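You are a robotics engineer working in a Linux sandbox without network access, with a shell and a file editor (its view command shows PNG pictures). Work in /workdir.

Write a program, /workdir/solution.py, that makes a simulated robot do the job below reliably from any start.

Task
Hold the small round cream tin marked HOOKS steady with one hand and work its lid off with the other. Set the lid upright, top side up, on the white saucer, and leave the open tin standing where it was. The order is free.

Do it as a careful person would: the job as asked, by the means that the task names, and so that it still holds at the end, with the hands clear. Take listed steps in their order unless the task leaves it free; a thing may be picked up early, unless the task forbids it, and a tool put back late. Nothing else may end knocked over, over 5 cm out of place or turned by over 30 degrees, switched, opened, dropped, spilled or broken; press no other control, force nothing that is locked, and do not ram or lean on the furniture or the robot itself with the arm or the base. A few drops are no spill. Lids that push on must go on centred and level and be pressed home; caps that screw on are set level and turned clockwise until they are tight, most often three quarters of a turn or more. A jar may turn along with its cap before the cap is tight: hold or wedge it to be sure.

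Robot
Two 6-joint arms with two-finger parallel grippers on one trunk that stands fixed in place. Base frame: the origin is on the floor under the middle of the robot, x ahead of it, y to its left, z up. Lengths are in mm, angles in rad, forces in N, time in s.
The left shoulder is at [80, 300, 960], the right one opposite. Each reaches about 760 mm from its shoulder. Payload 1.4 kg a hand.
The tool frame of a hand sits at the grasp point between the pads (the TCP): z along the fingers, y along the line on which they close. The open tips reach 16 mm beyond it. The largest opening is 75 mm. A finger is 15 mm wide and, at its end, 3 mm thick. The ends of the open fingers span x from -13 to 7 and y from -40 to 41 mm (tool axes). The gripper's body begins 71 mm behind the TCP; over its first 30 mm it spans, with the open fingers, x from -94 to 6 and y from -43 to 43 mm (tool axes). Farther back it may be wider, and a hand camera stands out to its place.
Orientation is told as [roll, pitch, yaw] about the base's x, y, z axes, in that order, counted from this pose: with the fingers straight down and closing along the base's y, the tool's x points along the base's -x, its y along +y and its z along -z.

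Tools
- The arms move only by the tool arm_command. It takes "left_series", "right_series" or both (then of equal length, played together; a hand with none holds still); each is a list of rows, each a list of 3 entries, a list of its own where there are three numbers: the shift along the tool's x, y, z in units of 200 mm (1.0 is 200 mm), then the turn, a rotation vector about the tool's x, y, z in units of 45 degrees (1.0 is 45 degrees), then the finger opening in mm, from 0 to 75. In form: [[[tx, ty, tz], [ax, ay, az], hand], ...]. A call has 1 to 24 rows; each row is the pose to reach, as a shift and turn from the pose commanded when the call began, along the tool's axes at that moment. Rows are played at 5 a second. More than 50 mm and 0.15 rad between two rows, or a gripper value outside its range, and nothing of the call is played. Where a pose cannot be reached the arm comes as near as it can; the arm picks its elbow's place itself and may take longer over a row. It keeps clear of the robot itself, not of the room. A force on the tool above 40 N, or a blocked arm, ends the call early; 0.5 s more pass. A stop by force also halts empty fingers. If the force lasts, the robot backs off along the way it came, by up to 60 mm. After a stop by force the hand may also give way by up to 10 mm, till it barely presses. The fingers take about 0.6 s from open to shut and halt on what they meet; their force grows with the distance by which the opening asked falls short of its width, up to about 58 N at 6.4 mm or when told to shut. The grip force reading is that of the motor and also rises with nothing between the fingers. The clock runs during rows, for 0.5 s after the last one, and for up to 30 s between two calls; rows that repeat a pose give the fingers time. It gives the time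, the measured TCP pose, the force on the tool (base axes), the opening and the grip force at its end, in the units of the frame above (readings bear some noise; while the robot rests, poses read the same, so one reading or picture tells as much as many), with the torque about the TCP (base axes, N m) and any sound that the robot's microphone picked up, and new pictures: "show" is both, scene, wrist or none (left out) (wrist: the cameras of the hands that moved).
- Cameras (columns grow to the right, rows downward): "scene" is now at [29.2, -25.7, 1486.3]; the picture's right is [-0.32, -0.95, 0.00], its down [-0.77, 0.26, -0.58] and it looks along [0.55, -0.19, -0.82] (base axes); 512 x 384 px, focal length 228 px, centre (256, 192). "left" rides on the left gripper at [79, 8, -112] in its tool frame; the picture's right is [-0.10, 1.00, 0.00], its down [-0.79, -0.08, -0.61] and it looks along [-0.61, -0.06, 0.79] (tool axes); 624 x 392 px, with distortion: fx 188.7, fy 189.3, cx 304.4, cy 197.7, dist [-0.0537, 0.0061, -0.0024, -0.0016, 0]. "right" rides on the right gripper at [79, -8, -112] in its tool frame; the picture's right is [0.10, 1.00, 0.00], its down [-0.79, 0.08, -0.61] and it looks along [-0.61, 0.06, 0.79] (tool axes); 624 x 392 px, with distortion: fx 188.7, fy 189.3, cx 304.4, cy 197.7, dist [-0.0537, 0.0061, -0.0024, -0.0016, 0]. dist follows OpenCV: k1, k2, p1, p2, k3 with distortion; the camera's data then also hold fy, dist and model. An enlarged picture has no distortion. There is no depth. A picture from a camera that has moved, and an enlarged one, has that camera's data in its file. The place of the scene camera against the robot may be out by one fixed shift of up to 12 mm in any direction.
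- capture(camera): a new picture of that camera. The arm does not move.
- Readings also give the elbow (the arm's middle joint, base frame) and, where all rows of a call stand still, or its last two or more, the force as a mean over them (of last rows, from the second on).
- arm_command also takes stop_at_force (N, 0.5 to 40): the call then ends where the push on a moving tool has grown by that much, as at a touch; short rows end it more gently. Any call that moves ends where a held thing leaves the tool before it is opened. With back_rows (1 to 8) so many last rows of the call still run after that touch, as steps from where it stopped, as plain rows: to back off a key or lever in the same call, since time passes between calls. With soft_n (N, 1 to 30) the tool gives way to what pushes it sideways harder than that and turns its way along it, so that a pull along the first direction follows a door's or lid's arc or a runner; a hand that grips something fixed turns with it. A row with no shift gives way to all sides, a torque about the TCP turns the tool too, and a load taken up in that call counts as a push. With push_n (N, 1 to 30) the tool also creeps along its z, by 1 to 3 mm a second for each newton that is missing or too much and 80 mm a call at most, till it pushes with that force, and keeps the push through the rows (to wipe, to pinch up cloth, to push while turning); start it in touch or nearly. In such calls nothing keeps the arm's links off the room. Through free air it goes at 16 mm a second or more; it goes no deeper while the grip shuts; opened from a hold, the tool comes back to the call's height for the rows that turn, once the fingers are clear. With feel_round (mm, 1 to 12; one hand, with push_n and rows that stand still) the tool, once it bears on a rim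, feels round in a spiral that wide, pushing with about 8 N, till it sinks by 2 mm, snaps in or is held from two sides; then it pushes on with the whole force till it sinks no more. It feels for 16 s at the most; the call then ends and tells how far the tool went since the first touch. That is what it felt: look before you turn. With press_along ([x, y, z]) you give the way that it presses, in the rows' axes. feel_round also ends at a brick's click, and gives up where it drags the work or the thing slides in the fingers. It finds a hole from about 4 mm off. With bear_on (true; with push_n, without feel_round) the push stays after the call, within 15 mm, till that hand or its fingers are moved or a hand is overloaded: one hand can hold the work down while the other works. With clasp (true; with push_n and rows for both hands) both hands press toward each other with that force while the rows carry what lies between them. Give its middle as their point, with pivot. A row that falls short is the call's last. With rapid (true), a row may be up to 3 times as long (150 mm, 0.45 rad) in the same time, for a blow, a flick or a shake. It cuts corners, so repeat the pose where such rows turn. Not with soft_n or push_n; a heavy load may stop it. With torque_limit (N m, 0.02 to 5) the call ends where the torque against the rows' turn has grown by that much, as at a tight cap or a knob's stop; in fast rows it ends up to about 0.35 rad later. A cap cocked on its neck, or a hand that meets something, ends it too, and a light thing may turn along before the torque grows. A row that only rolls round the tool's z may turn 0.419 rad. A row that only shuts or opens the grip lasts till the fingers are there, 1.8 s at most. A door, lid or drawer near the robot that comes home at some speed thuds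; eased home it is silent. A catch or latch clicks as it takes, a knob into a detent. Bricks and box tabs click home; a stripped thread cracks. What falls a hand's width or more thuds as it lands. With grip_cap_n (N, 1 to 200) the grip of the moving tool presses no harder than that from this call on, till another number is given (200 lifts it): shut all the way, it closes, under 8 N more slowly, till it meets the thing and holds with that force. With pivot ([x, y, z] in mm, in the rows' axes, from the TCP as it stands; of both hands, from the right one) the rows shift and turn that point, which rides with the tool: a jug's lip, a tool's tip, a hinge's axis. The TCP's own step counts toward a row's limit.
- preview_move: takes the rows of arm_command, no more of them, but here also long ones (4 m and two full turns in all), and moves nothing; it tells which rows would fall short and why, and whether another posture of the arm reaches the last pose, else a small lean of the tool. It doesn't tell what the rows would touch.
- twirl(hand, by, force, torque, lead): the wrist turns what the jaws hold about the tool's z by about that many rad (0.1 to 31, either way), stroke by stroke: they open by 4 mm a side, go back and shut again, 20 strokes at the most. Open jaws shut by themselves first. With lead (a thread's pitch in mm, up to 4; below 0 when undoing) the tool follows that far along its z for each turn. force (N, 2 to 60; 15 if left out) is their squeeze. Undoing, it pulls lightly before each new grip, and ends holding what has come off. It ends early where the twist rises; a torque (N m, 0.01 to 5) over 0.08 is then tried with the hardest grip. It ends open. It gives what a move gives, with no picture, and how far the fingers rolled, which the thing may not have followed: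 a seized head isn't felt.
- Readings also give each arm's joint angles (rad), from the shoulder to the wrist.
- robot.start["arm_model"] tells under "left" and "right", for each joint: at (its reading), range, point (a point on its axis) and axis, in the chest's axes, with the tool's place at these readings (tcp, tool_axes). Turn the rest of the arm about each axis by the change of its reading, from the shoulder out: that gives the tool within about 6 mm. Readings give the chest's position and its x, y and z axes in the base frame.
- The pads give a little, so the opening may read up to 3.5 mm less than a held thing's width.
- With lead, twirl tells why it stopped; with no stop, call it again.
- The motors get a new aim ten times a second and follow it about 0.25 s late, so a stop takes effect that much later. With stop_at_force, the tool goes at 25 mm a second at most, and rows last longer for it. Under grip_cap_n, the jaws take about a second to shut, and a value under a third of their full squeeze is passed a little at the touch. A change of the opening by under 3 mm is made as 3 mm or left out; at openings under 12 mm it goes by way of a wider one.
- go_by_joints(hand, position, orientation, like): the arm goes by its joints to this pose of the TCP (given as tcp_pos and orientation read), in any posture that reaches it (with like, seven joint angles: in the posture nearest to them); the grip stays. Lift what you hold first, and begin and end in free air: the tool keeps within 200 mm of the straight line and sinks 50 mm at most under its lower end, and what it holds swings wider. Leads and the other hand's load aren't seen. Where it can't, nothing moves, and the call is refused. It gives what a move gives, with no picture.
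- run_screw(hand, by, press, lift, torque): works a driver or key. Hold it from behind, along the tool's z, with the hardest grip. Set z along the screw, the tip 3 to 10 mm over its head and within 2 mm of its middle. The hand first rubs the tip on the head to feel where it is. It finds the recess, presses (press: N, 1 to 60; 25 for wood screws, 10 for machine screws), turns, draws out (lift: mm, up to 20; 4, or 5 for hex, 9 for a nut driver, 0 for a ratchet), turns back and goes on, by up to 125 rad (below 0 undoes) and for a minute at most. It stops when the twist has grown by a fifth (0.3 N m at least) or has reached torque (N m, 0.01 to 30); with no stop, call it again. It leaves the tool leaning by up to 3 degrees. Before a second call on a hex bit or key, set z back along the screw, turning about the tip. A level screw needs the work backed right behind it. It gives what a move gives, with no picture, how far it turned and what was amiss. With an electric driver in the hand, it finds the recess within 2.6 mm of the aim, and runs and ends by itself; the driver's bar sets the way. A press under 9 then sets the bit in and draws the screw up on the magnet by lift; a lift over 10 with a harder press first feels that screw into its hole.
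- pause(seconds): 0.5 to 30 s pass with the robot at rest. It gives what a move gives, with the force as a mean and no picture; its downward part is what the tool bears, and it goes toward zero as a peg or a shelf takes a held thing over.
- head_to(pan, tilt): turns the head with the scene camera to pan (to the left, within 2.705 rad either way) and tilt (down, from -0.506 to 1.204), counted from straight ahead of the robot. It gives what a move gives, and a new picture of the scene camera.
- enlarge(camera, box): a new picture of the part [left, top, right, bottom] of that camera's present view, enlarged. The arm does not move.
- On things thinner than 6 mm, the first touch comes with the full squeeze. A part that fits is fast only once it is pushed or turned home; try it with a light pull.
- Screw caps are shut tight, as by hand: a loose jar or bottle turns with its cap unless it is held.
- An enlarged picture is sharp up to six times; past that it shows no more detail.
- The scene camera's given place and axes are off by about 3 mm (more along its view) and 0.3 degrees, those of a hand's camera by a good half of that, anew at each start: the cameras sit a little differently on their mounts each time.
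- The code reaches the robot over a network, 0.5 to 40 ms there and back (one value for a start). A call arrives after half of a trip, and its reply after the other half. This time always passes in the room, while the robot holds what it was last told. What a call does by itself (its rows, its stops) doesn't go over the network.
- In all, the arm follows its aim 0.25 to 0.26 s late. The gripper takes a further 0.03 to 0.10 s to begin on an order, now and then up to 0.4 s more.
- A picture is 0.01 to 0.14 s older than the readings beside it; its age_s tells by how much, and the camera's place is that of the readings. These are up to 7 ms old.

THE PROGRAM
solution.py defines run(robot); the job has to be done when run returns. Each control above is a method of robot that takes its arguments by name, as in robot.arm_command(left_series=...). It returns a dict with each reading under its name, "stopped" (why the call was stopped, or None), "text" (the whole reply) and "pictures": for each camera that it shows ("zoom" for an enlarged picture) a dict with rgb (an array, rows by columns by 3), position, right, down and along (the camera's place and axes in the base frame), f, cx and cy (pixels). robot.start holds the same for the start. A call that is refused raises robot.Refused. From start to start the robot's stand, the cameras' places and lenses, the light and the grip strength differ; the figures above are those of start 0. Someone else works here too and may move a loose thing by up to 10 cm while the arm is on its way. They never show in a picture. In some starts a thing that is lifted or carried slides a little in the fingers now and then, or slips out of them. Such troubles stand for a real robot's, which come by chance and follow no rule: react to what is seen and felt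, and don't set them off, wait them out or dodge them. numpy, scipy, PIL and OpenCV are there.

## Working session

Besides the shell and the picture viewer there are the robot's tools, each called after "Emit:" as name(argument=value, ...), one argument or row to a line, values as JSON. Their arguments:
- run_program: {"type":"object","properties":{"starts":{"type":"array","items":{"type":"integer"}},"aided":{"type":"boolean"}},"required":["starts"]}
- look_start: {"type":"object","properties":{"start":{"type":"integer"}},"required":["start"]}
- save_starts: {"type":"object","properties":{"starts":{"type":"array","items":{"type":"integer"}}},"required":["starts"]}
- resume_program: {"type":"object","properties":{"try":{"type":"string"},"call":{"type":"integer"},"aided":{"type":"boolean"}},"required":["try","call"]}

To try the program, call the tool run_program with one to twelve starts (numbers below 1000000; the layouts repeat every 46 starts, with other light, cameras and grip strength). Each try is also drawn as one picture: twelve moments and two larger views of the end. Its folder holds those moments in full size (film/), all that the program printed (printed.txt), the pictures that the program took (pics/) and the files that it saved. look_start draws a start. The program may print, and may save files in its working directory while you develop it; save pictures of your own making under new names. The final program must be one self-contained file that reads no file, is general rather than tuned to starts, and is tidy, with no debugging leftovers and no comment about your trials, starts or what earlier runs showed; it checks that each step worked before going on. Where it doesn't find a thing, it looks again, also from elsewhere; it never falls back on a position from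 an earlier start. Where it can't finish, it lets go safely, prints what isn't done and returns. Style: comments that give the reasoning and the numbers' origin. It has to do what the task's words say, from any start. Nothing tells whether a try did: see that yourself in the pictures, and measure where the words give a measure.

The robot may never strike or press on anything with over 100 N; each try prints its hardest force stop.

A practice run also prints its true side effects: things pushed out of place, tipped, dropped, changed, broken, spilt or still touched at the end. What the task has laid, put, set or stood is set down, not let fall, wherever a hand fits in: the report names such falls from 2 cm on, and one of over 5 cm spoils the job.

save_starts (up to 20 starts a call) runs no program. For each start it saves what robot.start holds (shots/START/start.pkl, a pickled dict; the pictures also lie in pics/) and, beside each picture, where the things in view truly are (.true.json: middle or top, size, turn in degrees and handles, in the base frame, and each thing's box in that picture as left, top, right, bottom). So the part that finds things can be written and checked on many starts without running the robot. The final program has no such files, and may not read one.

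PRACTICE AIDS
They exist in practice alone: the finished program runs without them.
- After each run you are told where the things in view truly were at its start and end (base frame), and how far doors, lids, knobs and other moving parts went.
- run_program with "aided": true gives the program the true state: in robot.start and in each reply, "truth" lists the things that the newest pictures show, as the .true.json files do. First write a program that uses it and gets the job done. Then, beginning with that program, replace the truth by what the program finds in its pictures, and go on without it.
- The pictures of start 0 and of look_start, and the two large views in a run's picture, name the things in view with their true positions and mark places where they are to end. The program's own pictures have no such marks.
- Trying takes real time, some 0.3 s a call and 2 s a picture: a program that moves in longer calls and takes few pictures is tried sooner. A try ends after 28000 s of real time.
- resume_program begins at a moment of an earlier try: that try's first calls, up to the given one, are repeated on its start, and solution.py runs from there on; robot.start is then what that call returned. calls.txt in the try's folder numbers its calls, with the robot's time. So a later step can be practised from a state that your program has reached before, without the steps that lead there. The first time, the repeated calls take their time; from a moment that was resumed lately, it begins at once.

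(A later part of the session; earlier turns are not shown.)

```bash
                poses = [(origin + t * shift, turn(t * swing) @ origin_axes) for t in shares[first:first + 24]]
                series[hand + '_series'] = [[(base_axes.T @ (p - base) / 200).tolist(),
                                             (turn_vector(base_axes.T @ r) / (np.pi / 4)).tolist(),
                                             self.opening[hand]] for p, r in poses]
                self.aim[hand] = poses[-1]
            self.reading = self.robot.arm_command(**series, **options)
            if self.reading['stopped'] or 'out of reach' in self.reading['text']:
                self.aim.update({hand: self.pose(hand) for hand in goals})
                raise Setback(f"a move ended early ({self.reading['stopped'] or 'out of reach'})")

    def insist(self, hand, pose, *args, **options):
        """For working the jaws and drawing back, which have to go on even if a call is cut short."""
        for _ in range(3):
            try:
                return self.move({hand: pose}, *args, **options)
            except Setback:
                pass

    def set_jaws(self, hand, opening, force=200):
        self.opening[hand] = opening
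        self.insist(hand, self.aim[hand], hold=5, grip_cap_n=force)  # under a cap the jaws take about a second

    def nudge(self, hand, position, axes):
        """Shift the aim by what the tool lacks of the pose, and through the dead band of joints that would stick."""
        (now, now_axes), (aim, aim_axes) = self.pose(hand), self.aim[hand]
        jacobian = self.kinematics(hand, self.joints(hand))[2]
        missing = np.linalg.solve(jacobian, np.r_[position - now, turn_vector(axes @ now_axes.T)])
        lead = np.linalg.solve(jacobian, np.r_[aim - now, turn_vector(aim_axes @ now_axes.T)])
        # Joints worth under half a millimetre are let be, and 0.7 of the dead band errs short rather than beyond.
        matters = np.abs(missing) * np.maximum(np.linalg.norm(jacobian[:3], axis=0), 100) > 0.5
        stuck = matters & (np.sign(missing) * lead < 0.5 * JOINT_DEAD_BAND)
        change = jacobian @ (missing + np.where(stuck, np.sign(missing) * 0.7 * JOINT_DEAD_BAND, lead))
        self.move({hand: (now + change[:3], turn(change[3:]) @ now_axes)})

    def go(self, hand, position, axes, step=12.0, tolerance=4.0):
        """Bring the tool itself, not just its aim, to the pose. A turn counts by its effect 50 mm from the TCP."""
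        self.move({hand: (position, axes)}, step)
        for _ in range(5):
            now, now_axes = self.pose(hand)
            arrived = np.linalg.norm(np.r_[position - now, 50 * turn_vector(axes @ now_axes.T)]) < tolerance
            if arrived or self.bears_down(hand):
                break
            self.nudge(hand, position, axes)

    def strain(self, rises, rest):
        """Raise or lower the aims by a step, and take back most of each tool's sideways drift and turn from rest."""
        goals = {}
        for hand, rise in rises.items():
            (now, now_axes), (aim, aim_axes) = self.pose(hand), self.aim[hand]
            drift, twist = (rest[hand][0] - now) * [1, 1, 0], turn_vector(rest[hand][1] @ now_axes.T)
            goals[hand] = aim + 0.8 * drift + rise * UP, turn(0.8 * twist) @ aim_axes
        self.move(goals, 8)

    def jump(self, hand, position, axes):
        """A long move of an empty hand through free air, by the joints; then a second for the arm to settle."""
        orientation = Rotation.from_matrix(axes @ np.diag([-1.0, 1, -1])).as_euler('xyz')
        stopped = self.robot.go_by_joints(hand=hand, position=position.tolist(), orientation=orientation.tolist(),
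                                          like=self.joints(hand).tolist())['stopped']
        self.reading = self.robot.pause(seconds=1.0)
        self.aim[hand] = self.pose(hand) if stopped else (position, axes)
        if stopped:
            raise Setback(f'a move ended early ({stopped})')

    def turn_head(self, pan):
        self.reading = self.robot.head_to(pan=pan, tilt=0.8)  # the bench's middle lies 45 degrees below the head
        self.head = self.reading['pictures']['scene']

    # -- looking

    def view(self, camera):
        """A camera's present place and lens."""
        if camera not in HANDS:
            return self.head
        position, axes = self.pose(camera)
        view = dict(self.mount[camera])
        view.update({key: axes @ view[key] for key in ('position', 'right', 'down', 'along')})
        view['position'] = view['position'] + position
        return view

    def picture(self, camera, middle, half):
        """An enlarged picture of a box in the room, by six times at most, since more adds no detail."""
        view = self.view(camera)
        corners = middle + np.stack(np.meshgrid(*[(-1, 1)] * 3), -1).reshape(-1, 3) * half
        # Corners behind the camera would project to the wrong side, so bring them in front of it.
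        corners += np.maximum(20 - (corners - view['position']) @ view['along'], 0)[:, None] * view['along']
        size = np.array(view['rgb'].shape[1::-1])
        uv = np.clip(project(view, corners), 0, size)
        span = size * max((np.ptp(uv, axis=0) / size).max(), 1 / 6)
        corner = np.clip((uv.min(0) + uv.max(0) - span) / 2, 0, size - span)
        box = np.r_[corner, corner + span].astype(int).tolist()
        picture = self.robot.enlarge(camera=camera, box=box)['pictures']['zoom']
        if camera in self.mount_error:
            picture['position'] = picture['position'] - self.pose(camera)[1] @ self.mount_error[camera]
        return picture

    def calibrate(self, hand):
        """Tie the camera to its own fingers: its mount is off by more than the 2 mm a side that the body leaves."""
        position, axes = self.pose(hand)
        picture = self.picture(hand, position + axes @ [-5, 0, 8], np.abs(axes) @ [12, 46, 12])
        self.mount_error[hand] = finger_shift(picture, position, axes)

    def look(self, camera, shape, near, half=CLOSE, lean=0.003, avoid=None, least=0.0):
        """Where the shape is within a box round near, or None. Unless lean is given, its axis stays as known."""
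        radius, _, height = shape.walls[-1]
        extent = np.array([radius, radius, height / 2])
        picture = self.picture(camera, near.foot + UP * height / 2, 0.8 * (extent + half))
        # A box wide enough to hold other things takes the right colour, and about half the outline. In a close
        # one a good third will do, as fingers hide part of it.
        wide = max(half) >= 30
        guess, score = search(picture, shape, near, half, lean, wide, avoid)
        if score < max(least, 0.45 if wide else 0.37):
            return None
        if pixel_size(picture, guess.foot) > 0.8:  # too coarse for a fit to the millimetre
            picture = self.picture(camera, guess.foot + UP * height / 2, extent + 5)
        self.last_picture = picture
        return refine(picture, shape, guess, lean)


EOF
cat > parts/c.py <<'EOF'
# ---------------------------------------------------------------- the job

class Job:
    def __init__(self, robot):
        self.rig = Rig(robot)
        self.parked = set()
        self.held = {}  # each hand's load in its tool's axes
        self.label = None  # the label's azimuth at the latest grip
        # The tin as it was first found. The same hand puts it back, so that the errors of its readings cancel.
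        self.home = self.home_hand = self.home_label = None
        self.tin_is_home = True
        self.opened_at = None  # where the tin stood at the latest pull
        self.todo = ['open the tin', 'set the lid on the saucer']

    # -- looking

    def park(self):
        """Put the hands out to the sides, clear of the things, of each other and of the head's view."""
        for hand, side in (('right', -1), ('left', 1)):
            if hand not in self.parked:
                self.rig.jump(hand, np.array([480.0, 470 * side, BENCH_Z + 140]), tool_axes(22 * side, 70))
                self.parked.add(hand)
            if hand not in self.rig.mount_error:  # here the fingers show against bare wood
                self.rig.calibrate(hand)

    def viewpoints(self):
        """Straight ahead first, then with the head turned each way, and last from a hand above the bench."""
        for pan in (0, -0.35, 0.35):
            self.rig.turn_head(pan)
            yield 'scene'
        self.parked.discard('right')
        self.rig.jump('right', np.array([420.0, -130, BENCH_Z + 170]), tool_axes(10, 70))
        yield 'right'

    def find(self, camera, shape, middle=BENCH_MIDDLE, half=BENCH_HALF, **options):
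        """Look for a thing from afar. Nothing hides it then, so more of its outline must show, but for the low lid."""
        seen = self.rig.look(camera, shape, Seen(middle, UP), half, least=0 if shape is LID else 0.57, **options)
        if seen is None:
            return None
        # At this range the height that it stands on tells its distance better than its size does.
        ray = seen.foot - self.rig.view(camera)['position']
        return Seen(seen.foot + ray * (middle[2] - seen.foot[2]) / ray[2], seen.axis)

    def survey(self):
        """The saucer, the tin and the lid; the lid is None while it sits on the tin."""
        for camera in self.viewpoints():
            saucer = self.find(camera, SAUCER)
            if saucer is None:
                continue
            tin = self.opened_at and self.find(camera, OPEN_TIN)
            if tin:  # the lid lies on the saucer, or has slipped and lies anywhere else
                lid = (self.find(camera, LID, saucer.foot + SAUCER_WELL * UP, (38, 38, 15))
                       or self.find(camera, LID, avoid=tin.foot))
            else:
                closed = self.find(camera, CLOSED_TIN)
                if closed:
                    return saucer, closed, None
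                # A tin that looks neither open nor closed after a pull may have its lid lying askew on the rim.
                tin = self.opened_at
                lid = tin and self.find(camera, LID, tin.foot + 46 * UP, (45, 45, 15), lean=ASKEW)
            if lid:
                return saucer, tin, lid
        raise Setback('the tin, its lid or the saucer is not to be seen')

    def expect(self, hand, shape, near, *args, **options):
        seen = self.rig.look(hand, shape, near, *args, **options)
        if seen is None:
            raise Setback(f'the {hand} camera does not see the {shape.name} where it should be')
        return seen

    # -- gripping

    def outward(self, hand, point):
        """The azimuth from the shoulder to the point: pointing that way, the arm reaches farthest."""
        x, y, _ = point - self.rig.robot.start['arm_model'][hand]['point'][0]
        return np.degrees(np.arctan2(y, x))

    def reachable(self, stances, place):
        """The first of the stances that is in reach, with room to spare for lifting."""
        for stance in stances:
            if self.rig.reaches(stance.hand, *grip_pose(stance, place, -3, 20)):
                return stance
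        raise Setback(f'no hand reaches there with the {stances[0].grip.shape.name}')

    def stance_for(self, grip, place, hands=('right', 'left')):
        return self.reachable([Stance(hand, grip, self.outward(hand, place.foot)) for hand in hands], place)

    def square_up(self, stance, thing, swing):
        """Turn the stance to the nearest pair of flats, or by swing where no label tells where they are."""
        grip = stance.grip
        if grip.flipped:  # this wrist has no turn to spare; the tin has been set down to suit it
            return stance
        self.label = None if grip.shape is LID else label_azimuth(self.rig.last_picture, thing, stance.azimuth)
        if self.label is None:
            azimuths = [stance.azimuth + swing, stance.azimuth]
        else:
            azimuths = self.label + grip.facing + grip.period * np.arange(-5, 6)
            azimuths = sorted(azimuths, key=lambda azimuth: abs(azimuth - stance.azimuth))[:2]
        return self.reachable([stance._replace(azimuth=azimuth) for azimuth in azimuths], thing)

    def close_in(self, stance, shape, thing):
        """Creep up in halving gaps, then correct by the camera till the fingertips are in place."""
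        rig, hand = self.rig, stance.hand
        for gaps in ((12, 6), (2.5, 0, 0), (0,), (0,), (0,)):
            for gap in gaps:
                rig.nudge(hand, *grip_pose(stance, thing, gap))
            thing = self.expect(hand, shape, thing)
            miss = grip_pose(stance, thing)[0] - rig.pose(hand)[0]
            # Ahead and sideways the pads' give is all the room there is; in height, the 13 mm skirt leaves more.
            if (np.abs([heading(stance.azimuth), heading(stance.azimuth + 90), UP] @ miss) < (1.4, 1.2, 2.5)).all():
                break
        return thing

    def squeeze(self, stance):
        for force in stance.grip.forces:
            self.rig.set_jaws(stance.hand, stance.grip.shut, force)
            if self.rig.width(stance.hand) < stance.grip.least:
                break
        return self.rig.width(stance.hand)

    def take(self, stance, thing):
        """Grip a thing whose place is roughly known; give the stance used and the thing as seen in the grip."""
        rig, hand, grip = self.rig, stance.hand, stance.grip
        self.parked.discard(hand)
        # The first look is from beyond go_by_joints' 50 mm sag, and covers the head's and the arm's errors together.
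        # The second, from nearer, settles how the thing leans in this arm's readings: by up to 6 degrees (0.1 rad).
        first = grip._replace(pitch=np.clip(grip.pitch, 36, 44), short=82, height=max(grip.height + 62, 90))
        rig.jump(hand, *grip_pose(stance._replace(grip=first), Seen(thing.foot, UP)))
        thing = self.expect(hand, grip.shape, thing, (45, 45, 30), ASKEW if grip.shape is LID else 0.1)
        rig.go(hand, *grip_pose(stance, thing, 50, 28))
        thing = self.expect(hand, grip.shape, thing, lean=0.1)
        shape = TIN_TOP if grip.flipped else grip.shape
        for swing in (0, 0, 9, -9):  # a third of a lid's facet to either side, after two plain grips
            squared = self.square_up(stance, thing, swing)
            rig.go(hand, *grip_pose(squared, thing, 20, 4), tolerance=3)
            thing = self.expect(hand, shape, thing)
            if self.home is None:
                self.home, self.home_hand, self.home_label = thing, hand, self.label
            thing = self.close_in(squared, shape, thing)
            width = self.squeeze(squared)
            excess = width - (grip.best or width)
            if width >= grip.least and (abs(excess) < 0.75 or swing < 0):  # the last time, any firm grip will do
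                thing = self.expect(hand, shape, thing)
                position, axes = rig.pose(hand)
                self.held[hand] = Seen(axes.T @ (thing.foot - position), axes.T @ thing.axis)
                return squared, thing
            if width >= grip.least:  # along a facet the chord changes by 1 mm for each 2 mm of depth
                short = stance.grip.short + np.clip(2 * excess, -1.5, 1.5)
                stance = stance._replace(grip=grip._replace(short=short))
            # A pinch that slides off pushes the thing away, so look for it more widely.
            rig.set_jaws(hand, OPEN)
            rig.go(hand, *grip_pose(squared, thing, 22, 8))
            thing = self.expect(hand, shape, thing, (28, 28, 6))
        raise Setback(f'the {hand} hand gets no firm grip on the {shape.name}')

    # -- carrying and letting go

    def carry_to(self, stance, place, above, step):
        """Bring the load's foot so far above a place; give the tool's pose with the load standing there."""
        axes = grip_pose(stance, place)[1]
        pose = place.foot - axes @ self.held[stance.hand].foot, axes
        self.rig.go(stance.hand, pose[0] + above * UP, axes, step)
        if not self.rig.gripping(stance.hand):
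            raise Setback(f'the load has slipped out of the {stance.hand} hand')
        return pose

    def lower(self, hand, rest):
        """Sink in 4 mm steps till the tool stops following: in the force reading, friction would hide the touch."""
        rig, stalled = self.rig, 0
        for _ in range(28):  # deeper than anything is ever carried
            before = rig.pose(hand)[0][2]
            rig.strain({hand: -4}, {hand: rest})
            now = rig.pose(hand)[0][2]
            stalled = stalled + 1 if before - now < 1.2 else 0
            # Sticking joints stall for some steps too, so above the expected height it takes longer to be sure.
            if stalled >= (3 if now < rest[0][2] + 6 else 7) or (stalled and rig.bears_down(hand)):
                return
        raise Setback('found nothing to set the load on')

    def back_off(self, hand, back, up, step):
        """Draw back and up. Going high, a steep hand also flattens to about 43 degrees, to spare the wrist's range."""
        position, axes = self.rig.aim[hand]
        way = -unit(axes[:, 2] * [1, 1, 0])
        flatter = turn(max(0, -axes[2, 2] - 0.68) * 1.5 * np.cross(UP, way) * (up > 30))
        self.rig.insist(hand, (position + back * way + up * UP, flatter @ axes), step)

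    def unhand(self, hand):
        """Take the strain off the arm, so that it does not spring; then open and draw the fingertips just clear."""
        self.rig.insist(hand, self.rig.pose(hand), 6)
        self.rig.set_jaws(hand, OPEN)
        self.back_off(hand, 22, 9, 8)

    def withdraw(self, hand):
        """Go on back to about where take() looks from, which is free air for the next long move."""
        self.back_off(hand, 58, 56, 20)

    def rock(self, hand):
        """Tip the hand about its fingertips against the resting load, which walks the pads back to a shorter chord."""
        rig = self.rig
        position, axes = rig.pose(hand)
        corner = position + axes @ [-5, 0, 16]
        for angle in (0.12, 0.2, 0.26):
            if rig.width(hand) > 72:  # with the pads' give, too wide to come free of jaws that open to 75 mm
                tilt = turn(angle * axes[:, 1])
                rig.insist(hand, (corner + tilt @ (position - corner) - 3 * UP, tilt @ axes), 12)
                rig.insist(hand, (position - 3 * UP, axes), 12)

    def set_down(self, stance, place):
        """Set the load down and let go, making sure that it has not come along, wedged in the open jaws."""
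        rig, hand = self.rig, stance.hand
        for again in range(4):
            self.lower(hand, self.carry_to(stance, place, 8, 6))
            if again:
                self.rock(hand)
            self.unhand(hand)
            if stance.grip.short < 0:  # what is gripped past its middle is narrower than the jaws
                break
            rig.set_jaws(hand, 68.5)  # meets a wedged lid, but not one that has stayed behind
            if not rig.gripping(hand):
                rig.set_jaws(hand, OPEN)
                break
        else:
            raise Setback('the load sticks between the fingers')
        self.withdraw(hand)

    def carry_tin(self, stance, tin, place, label):
        """Stand the held tin on a place, with its label as near to that azimuth as the arm allows."""
        self.tin_is_home = False
        outward = self.outward(stance.hand, place.foot)
        wanted = outward if None in (label, self.label) else stance.azimuth + label - self.label
        turned = self.reachable([stance._replace(azimuth=a) for a in np.linspace(wanted, outward, 5)], place)
        # 16 mm clears the arm's sag of a centimetre, and a tin that slips from so low stays upright.
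        self.carry_to(stance, tin, 16, 6)
        self.carry_to(turned, place, 16, 12)
        self.set_down(turned, place)
        tin = self.expect(stance.hand, stance.grip.shape, place, (30, 30, 20))
        self.tin_is_home = apart(tin.foot, self.home.foot) < 10

    def lay_lid(self, hand, saucer):
        """Carry the held lid over the saucer, follow the saucer if it has been moved (by up to 10 cm), and set down."""
        for _ in range(3):
            stance = self.stance_for(PINCH_LID, saucer, [hand])
            self.carry_to(stance, saucer, 48, 18)  # high enough for the camera under the hand to clear the rim
            expected, saucer = saucer, self.expect(hand, SAUCER, saucer, (125, 125, 22), 0.08)
            if apart(saucer.foot, expected.foot) < 25:
                break
        # In a pinch short of its middle the lid can only creep away from the hand, so aim a little short.
        self.set_down(stance, Seen(saucer.foot + SAUCER_WELL * UP - 8 * heading(stance.azimuth), saucer.axis))

    def pull_lid(self):
        """With both hands gripping, work the lid off and lift it clear of the rim."""
        rig = self.rig
        rest = {hand: rig.pose(hand) for hand in HANDS}

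        def parted():
            return (rig.pose('right')[0] - rest['right'][0] - rig.pose('left')[0] + rest['left'][0])[2]

        # The soft arms build up force slowly, about a newton for each 7 mm that their aims lead. The left one
        # presses down as much as the right one pulls, so the tin stays on the bench. A straight pull would load the
        # arms like springs; tilting the lid pries one side up first and frees it with less. It tilts by 6 degrees
        # at most, so that the pads keep the skirt, and is rocked from there on.
        position, axes = rest['right']
        ahead = np.cross(axes[:, 1], UP)
        gaps = [0.0]
        for degrees in (0, 1, 2, 3, 4, 5, 6, 6) + (2, 6) * 4:
            prying = turn(np.radians(degrees) * (axes[:, 1] + ahead)) @ axes
            rig.strain({'left': -7, 'right': 7}, dict(rest, right=(position, prying)))
            gaps.append(parted())
            # It is off at the sound, or when the hands have parted with a jerk by more than the skirt's 9 mm overlap.
            if 'pop' in rig.reading['text'] or (gaps[-1] > 12 and np.diff(gaps).max() > 4):
                break
        # Ease the squeeze and both arms. The lid goes up and back, never down, as the left gripper lies close by.
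        rig.opening['right'] = PINCH_LID.shut
        rig.move({'left': rest['left'], 'right': (position - 6 * ahead + max(gaps[-1], 36) * UP, axes)}, 10)
        if parted() < 14 or not all(map(rig.gripping, HANDS)):
            raise Setback('the lid has not come off')
        foot, axis = self.held['right']
        self.held['right'] = Seen(foot + LID_SEAT * axis, axis)

    def let_go(self):
        """After a setback: free hands back off first, the holding hand last, and loads are set down where they are."""
        rig = self.rig
        for hand in sorted(set(HANDS) - self.parked, key=lambda hand: (rig.gripping(hand), hand == 'left')):
            if rig.gripping(hand):
                position, axes = rig.pose(hand)
                try:
                    self.lower(hand, (position - 100 * UP, axes))
                except Setback as trouble:
                    print('while letting go:', trouble)
            self.unhand(hand)
            self.withdraw(hand)

    # -- the steps

    def fetch_tin(self, tin):
        hand = 'left' if tin.foot[1] > 30 else 'right'  # near the middle the right hand, which pinches the lid anyway
        stance, tin = self.take(self.stance_for(PINCH_TIN, tin, [hand]), tin)
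        self.carry_tin(stance, tin, Seen(np.r_[WORK_SPOT[:2], tin.foot[2]], tin.axis), WORK_LABEL)

    def open_tin(self, tin, saucer):
        self.take(HOLDER, tin)
        stance, seen = self.take(PULLER, tin)
        self.opened_at, tin = tin, seen
        self.pull_lid()
        # Before it sinks, the lid goes its own width away from the holding hand, 2 cm above the tin's rim.
        self.carry_to(stance, Seen(tin.foot + 85 * heading(HOLDER.azimuth), tin.axis), LID_SEAT + 30, 16)
        self.lay_lid(stance.hand, Seen(np.r_[saucer.foot[:2], tin.foot[2]], tin.axis))
        self.unhand(HOLDER.hand)
        self.withdraw(HOLDER.hand)

    def move_lid(self, lid, saucer):
        """Pick up a loose lid. One that lies on the tin is taken from about the side that it was pulled from."""
        on_tin = lid.foot[2] > BENCH_Z + 30
        stance = PULLER._replace(grip=PINCH_LID, azimuth=76) if on_tin else self.stance_for(PINCH_LID, lid)
        stance, lid = self.take(stance, lid)
        self.carry_to(stance, lid, 30, 8)
        self.lay_lid(stance.hand, saucer)

    def return_tin(self, tin):
        stance, tin = self.take(self.stance_for(CARRY_BODY, tin, [self.home_hand]), tin)
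        self.carry_tin(stance, tin, self.home, self.home_label)

    def next_step(self):
        """Survey the bench, note what is left to do, and do the first part of it."""
        self.park()
        saucer, tin, lid = self.survey()
        inverted = lid and upside_down(self.rig.last_picture, lid)
        # A lid lies within the saucer up to 31 mm off its middle. The tin's home is in a hand's readings, from which
        # the head's view may differ by centimetres; the close check is that of carry_tin().
        off_saucer = lid is None or apart(lid.foot, saucer.foot) > 35
        away = self.home is not None and (not self.tin_is_home or apart(tin.foot, self.home.foot) > 45)
        undone = {'open the tin': lid is None,
                  'set the lid on the saucer': off_saucer or inverted,
                  'put the tin back': away}
        self.todo = [part for part in undone if undone[part]]
        if lid is None and apart(tin.foot, WORK_SPOT) > 30:
            self.fetch_tin(tin)
        elif lid is None:
            self.open_tin(tin, saucer)
        elif off_saucer and not inverted:
            self.move_lid(lid, saucer)
        elif away:
            self.return_tin(tin)
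        elif inverted:
            raise Setback('the lid lies upside down, and this pinch cannot turn it over')

    def run(self):
        # The job takes three steps and a last look; the rest of the rounds are for setbacks.
        setbacks_in_a_row = 0
        for _ in range(20):
            try:
                self.next_step()
                setbacks_in_a_row = 0
            except (Setback, self.rig.robot.Refused) as trouble:
                print('setback:', trouble)
                self.let_go()
                setbacks_in_a_row += 1
            if not self.todo or setbacks_in_a_row == 6:
                break
        print('not done, or not seen to be done: ' + ', '.join(self.todo) if self.todo else 'done')


def run(robot):
    Job(robot).run()
EOF
cat parts/a.py parts/b.py parts/c.py > final.py
cat > astdiff.py <<'EOF'
import ast,sys,difflib
def norm(f):
    t=ast.parse(open(f).read())
    out={}
    def strip(n):
        for m in ast.walk(n):
            if isinstance(m,(ast.FunctionDef,ast.ClassDef,ast.Module)) and m.body and isinstance(m.body[0],ast.Expr) and isinstance(getattr(m.body[0],'value',None),ast.Constant) and len(m.body)>1:
                m.body=m.body[1:]
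    strip(t)
    for n in t.body:
        if isinstance(n,ast.ClassDef):
            for m in n.body:
                out[n.name+'.'+getattr(m,'name','doc')]=ast.unparse(m)
        elif isinstance(n,ast.FunctionDef): out[n.name]=ast.unparse(n)
        elif isinstance(n,ast.Assign): out[ast.unparse(n.targets[0])]=ast.unparse(n)
    return out
a,b=norm(sys.argv[1]),norm(sys.argv[2])
for k in list(a)+[k for k in b if k not in a]:
    x,y=a.get(k,''),b.get(k,'')
    if x!=y:
        print('##',k)
        if len(sys.argv)>3:
          for l in difflib.unified_diff(x.split('\n'),y.split('\n'),n=0,lineterm=''):
            if l[:2] not in('--','++','@@'): print(l[0],l[1:].strip()[:150])
EOF
python3 astdiff.py sol.py final.py | tr '\n' ' '; echo; wc -l final.py; awk 'length>120{print FILENAME": "FNR": "length}' final.py; python3 -m pyflakes final.py 2>&1 | head; python3 -c "import final"
```

```text
## PULL_LID ## FRICTION ## outline ## colours ## top_tone ## search ## refine ## finger_shift ## Rig.__init__ ## Rig.move ## Rig.nudge ## Rig.strain ## Rig.picture ## Rig.calibrate ## Rig.look ## Job.__init__ ## Job.park ## Job.expect ## Job.take ## Job.set_down ## Job.pull_lid ## Job.open_tin ## Job.move_lid ## Job.release ## Job.let_go ## Job.next_step ## Job.run ## JOINT_DEAD_BAND ## log_rgb ## Job.withdraw 
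924 final.py
python3.13: No module named pyflakes
```

```bash
cd /workdir && python3 astdiff.py sol.py final.py v | grep -v "^## " | awk 'length>0' | grep -v "FRICTION\|DEAD_BAND" | cut -c1-135 | sed -n 1,200p | grep -v "def \|self.rig.jump" | head -120; cp final.py solution.py
```

```text
- PULL_LID = PINCH_TIN._replace(short=10.7, height=45.5, pitch=40, shut=60, forces=(6, 25, 200), best=72.35)
+ PULL_LID = PINCH_TIN._replace(height=45.5, pitch=40, shut=60, forces=(6, 25, 200), best=72.35)
+ 
+ heights = low + (high - low) * np.arange(1, count + 1) / (count + 1)
- add(radius, low + (high - low) * np.arange(1, count + 1) / (count + 1), side * limit + np.zeros(count), True)
+ add(radius, heights, side * limit + np.zeros(count), True)
- log = np.log(cv2.GaussianBlur(picture['rgb'].astype(np.float32), (0, 0), blur) + 12)
+ log = log_rgb(picture, blur)
- log = np.log(cv2.GaussianBlur(picture['rgb'].astype(np.float32), (0, 0), 1.5) + 12)
+ log = log_rgb(picture, 1.5)
- trials = [tilted(shape, Seen(feet, near.axis), (a, b)) for a in angles for b in angles]
- scores = np.array([score(*trial) for trial in trials])
- trial, foot = np.unravel_index(scores.argmax(), scores.shape)
- return (Seen(trials[trial].foot[foot], trials[trial].axis), scores.max())
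+ poses = [tilted(shape, Seen(feet, near.axis), (a, b)) for a in angles for b in angles]
+ scores = np.array([score(*pose) for pose in poses])
+ pose, foot = np.unravel_index(scores.argmax(), scores.shape)
+ return (Seen(poses[pose].foot[foot], poses[pose].axis), scores.max())
- return ((outline(picture, shape, *pose(x))[0] - edges) * normal).sum(1) * pixel
- 
- miss = misses(x) / scatter
+ miss = ((outline(picture, shape, *pose(x))[0] - edges) * normal).sum(1) * pixel / scatter
- return (pose(x), np.mean((np.abs(misses(x)) < max(0.5, 0.8 * pixel)) & (weight > 0.4)))
+ return pose(x)
- red = np.log(cv2.GaussianBlur(picture['rgb'][..., 0].astype(np.float32), (0, 0), 1.5) + 12)
+ red = log_rgb(picture, 1.5)[..., 0]
- start = grid[contrast(grid).argmax()]
- simplex = start + np.r_[np.zeros((1, 3)), 0.5 * np.eye(3)]
- best = minimize(lambda s: -contrast(s), start, method='Nelder-Mead', options={'initial_simplex': simplex, 'xatol': 0.02})
+ first = grid[contrast(grid).argmax()]
+ options = {'initial_simplex': first + np.r_[np.zeros((1, 3)), 0.5 * np.eye(3)], 'xatol': 0.02}
+ best = minimize(lambda shift: -contrast(shift), first, method='Nelder-Mead', options=options)
- self.camera_error = {hand: np.zeros(3) for hand in HANDS}
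+ self.mount_error = {}
- legs = {}
+ legs, count = ({}, 0)
- start, start_axes = self.aim[hand]
- legs[hand] = (start, start_axes, position - start, turn_vector(axes @ start_axes.T))
- count = max((max(np.linalg.norm(leg[2]) / step, np.linalg.norm(leg[3]) / min(0.1, step / 200)) for leg in legs.values()))
+ origin, origin_axes = self.aim[hand]
+ shift, swing = (position - origin, turn_vector(axes @ origin_axes.T))
+ legs[hand] = (origin, origin_axes, shift, swing)
+ count = max(count, np.linalg.norm(shift) / step, np.linalg.norm(swing) / min(0.1, step / 200))
- for hand, (start, start_axes, shift, swing) in legs.items():
+ for hand, (origin, origin_axes, shift, swing) in legs.items():
- poses = [(start + t * shift, turn(t * swing) @ start_axes) for t in shares[first:first + 24]]
+ poses = [(origin + t * shift, turn(t * swing) @ origin_axes) for t in shares[first:first + 24]]
- drift = (rest[hand][0] - now) * [1, 1, 0]
- goals[hand] = (aim + 0.8 * drift + rise * UP, turn(0.8 * turn_vector(rest[hand][1] @ now_axes.T)) @ aim_axes)
+ drift, twist = ((rest[hand][0] - now) * [1, 1, 0], turn_vector(rest[hand][1] @ now_axes.T))
+ goals[hand] = (aim + 0.8 * drift + rise * UP, turn(0.8 * twist) @ aim_axes)
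- if camera in HANDS:
- picture['position'] = picture['position'] - self.pose(camera)[1] @ self.camera_error[camera]
+ if camera in self.mount_error:
+ picture['position'] = picture['position'] - self.pose(camera)[1] @ self.mount_error[camera]
- self.camera_error[hand] = finger_shift(picture, position, axes)
+ self.mount_error[hand] = finger_shift(picture, position, axes)
- return refine(picture, shape, guess, lean)[0]
+ return refine(picture, shape, guess, lean)
+ self.parked = set()
- self.parked = set()
+ if hand not in self.rig.mount_error:
+ self.rig.calibrate(hand)
- seen = self.rig.look(hand, shape, near, *args, **kwargs)
+ seen = self.rig.look(hand, shape, near, *args, **options)
- trial = self.square_up(stance, thing, swing)
- rig.go(hand, *grip_pose(trial, thing, 20, 4), tolerance=3)
+ squared = self.square_up(stance, thing, swing)
+ rig.go(hand, *grip_pose(squared, thing, 20, 4), tolerance=3)
- thing = self.close_in(trial, shape, thing)
- width = self.squeeze(trial)
+ thing = self.close_in(squared, shape, thing)
+ width = self.squeeze(squared)
- return (trial, thing)
+ return (squared, thing)
- rig.go(hand, *grip_pose(trial, thing, 22, 8))
+ rig.go(hand, *grip_pose(squared, thing, 22, 8))
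- self.back_off(hand, 58, 56, 20)
+ self.withdraw(hand)
- for tilt in (0, 1, 2, 3, 4, 5, 6, 6) + (2, 6) * 4:
- prying = turn(np.radians(tilt) * (axes[:, 1] + ahead)) @ axes
+ for degrees in (0, 1, 2, 3, 4, 5, 6, 6) + (2, 6) * 4:
+ prying = turn(np.radians(degrees) * (axes[:, 1] + ahead)) @ axes
- self.release('left')
+ self.unhand(HOLDER.hand)
+ self.withdraw(HOLDER.hand)
- stance = Stance('right', PINCH_LID, 76) if on_tin else self.stance_for(PINCH_LID, lid)
+ stance = PULLER._replace(grip=PINCH_LID, azimuth=76) if on_tin else self.stance_for(PINCH_LID, lid)
- self.unhand(hand)
- self.back_off(hand, 58, 56, 20)
+ 
- for hand in sorted(set(HANDS) - self.parked, key=lambda h: (rig.gripping(h), h == 'left')):
+ for hand in sorted(set(HANDS) - self.parked, key=lambda hand: (rig.gripping(hand), hand == 'left')):
- except Setback:
- pass
- self.release(hand)
+ except Setback as trouble:
+ print('while letting go:', trouble)
+ self.unhand(hand)
+ self.withdraw(hand)
- undone = {'open the tin': lid is None, 'set the lid on the saucer': lid is None or inverted or apart(lid.foot, saucer.foot) > 35, 'pu
+ off_saucer = lid is None or apart(lid.foot, saucer.foot) > 35
+ away = self.home is not None and (not self.tin_is_home or apart(tin.foot, self.home.foot) > 45)
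+ undone = {'open the tin': lid is None, 'set the lid on the saucer': off_saucer or inverted, 'put the tin back': away}
- if undone['open the tin'] and apart(tin.foot, WORK_SPOT) > 30:
+ if lid is None and apart(tin.foot, WORK_SPOT) > 30:
- elif undone['open the tin']:
+ elif lid is None:
- elif undone['set the lid on the saucer'] and (not inverted):
+ elif off_saucer and (not inverted):
- elif undone['put the tin back']:
+ elif away:
- self.park()
- for hand in HANDS:
- self.rig.calibrate(hand)
- setbacks = 0
+ setbacks_in_a_row = 0
- setbacks = 0
+ setbacks_in_a_row = 0
- setbacks += 1
```

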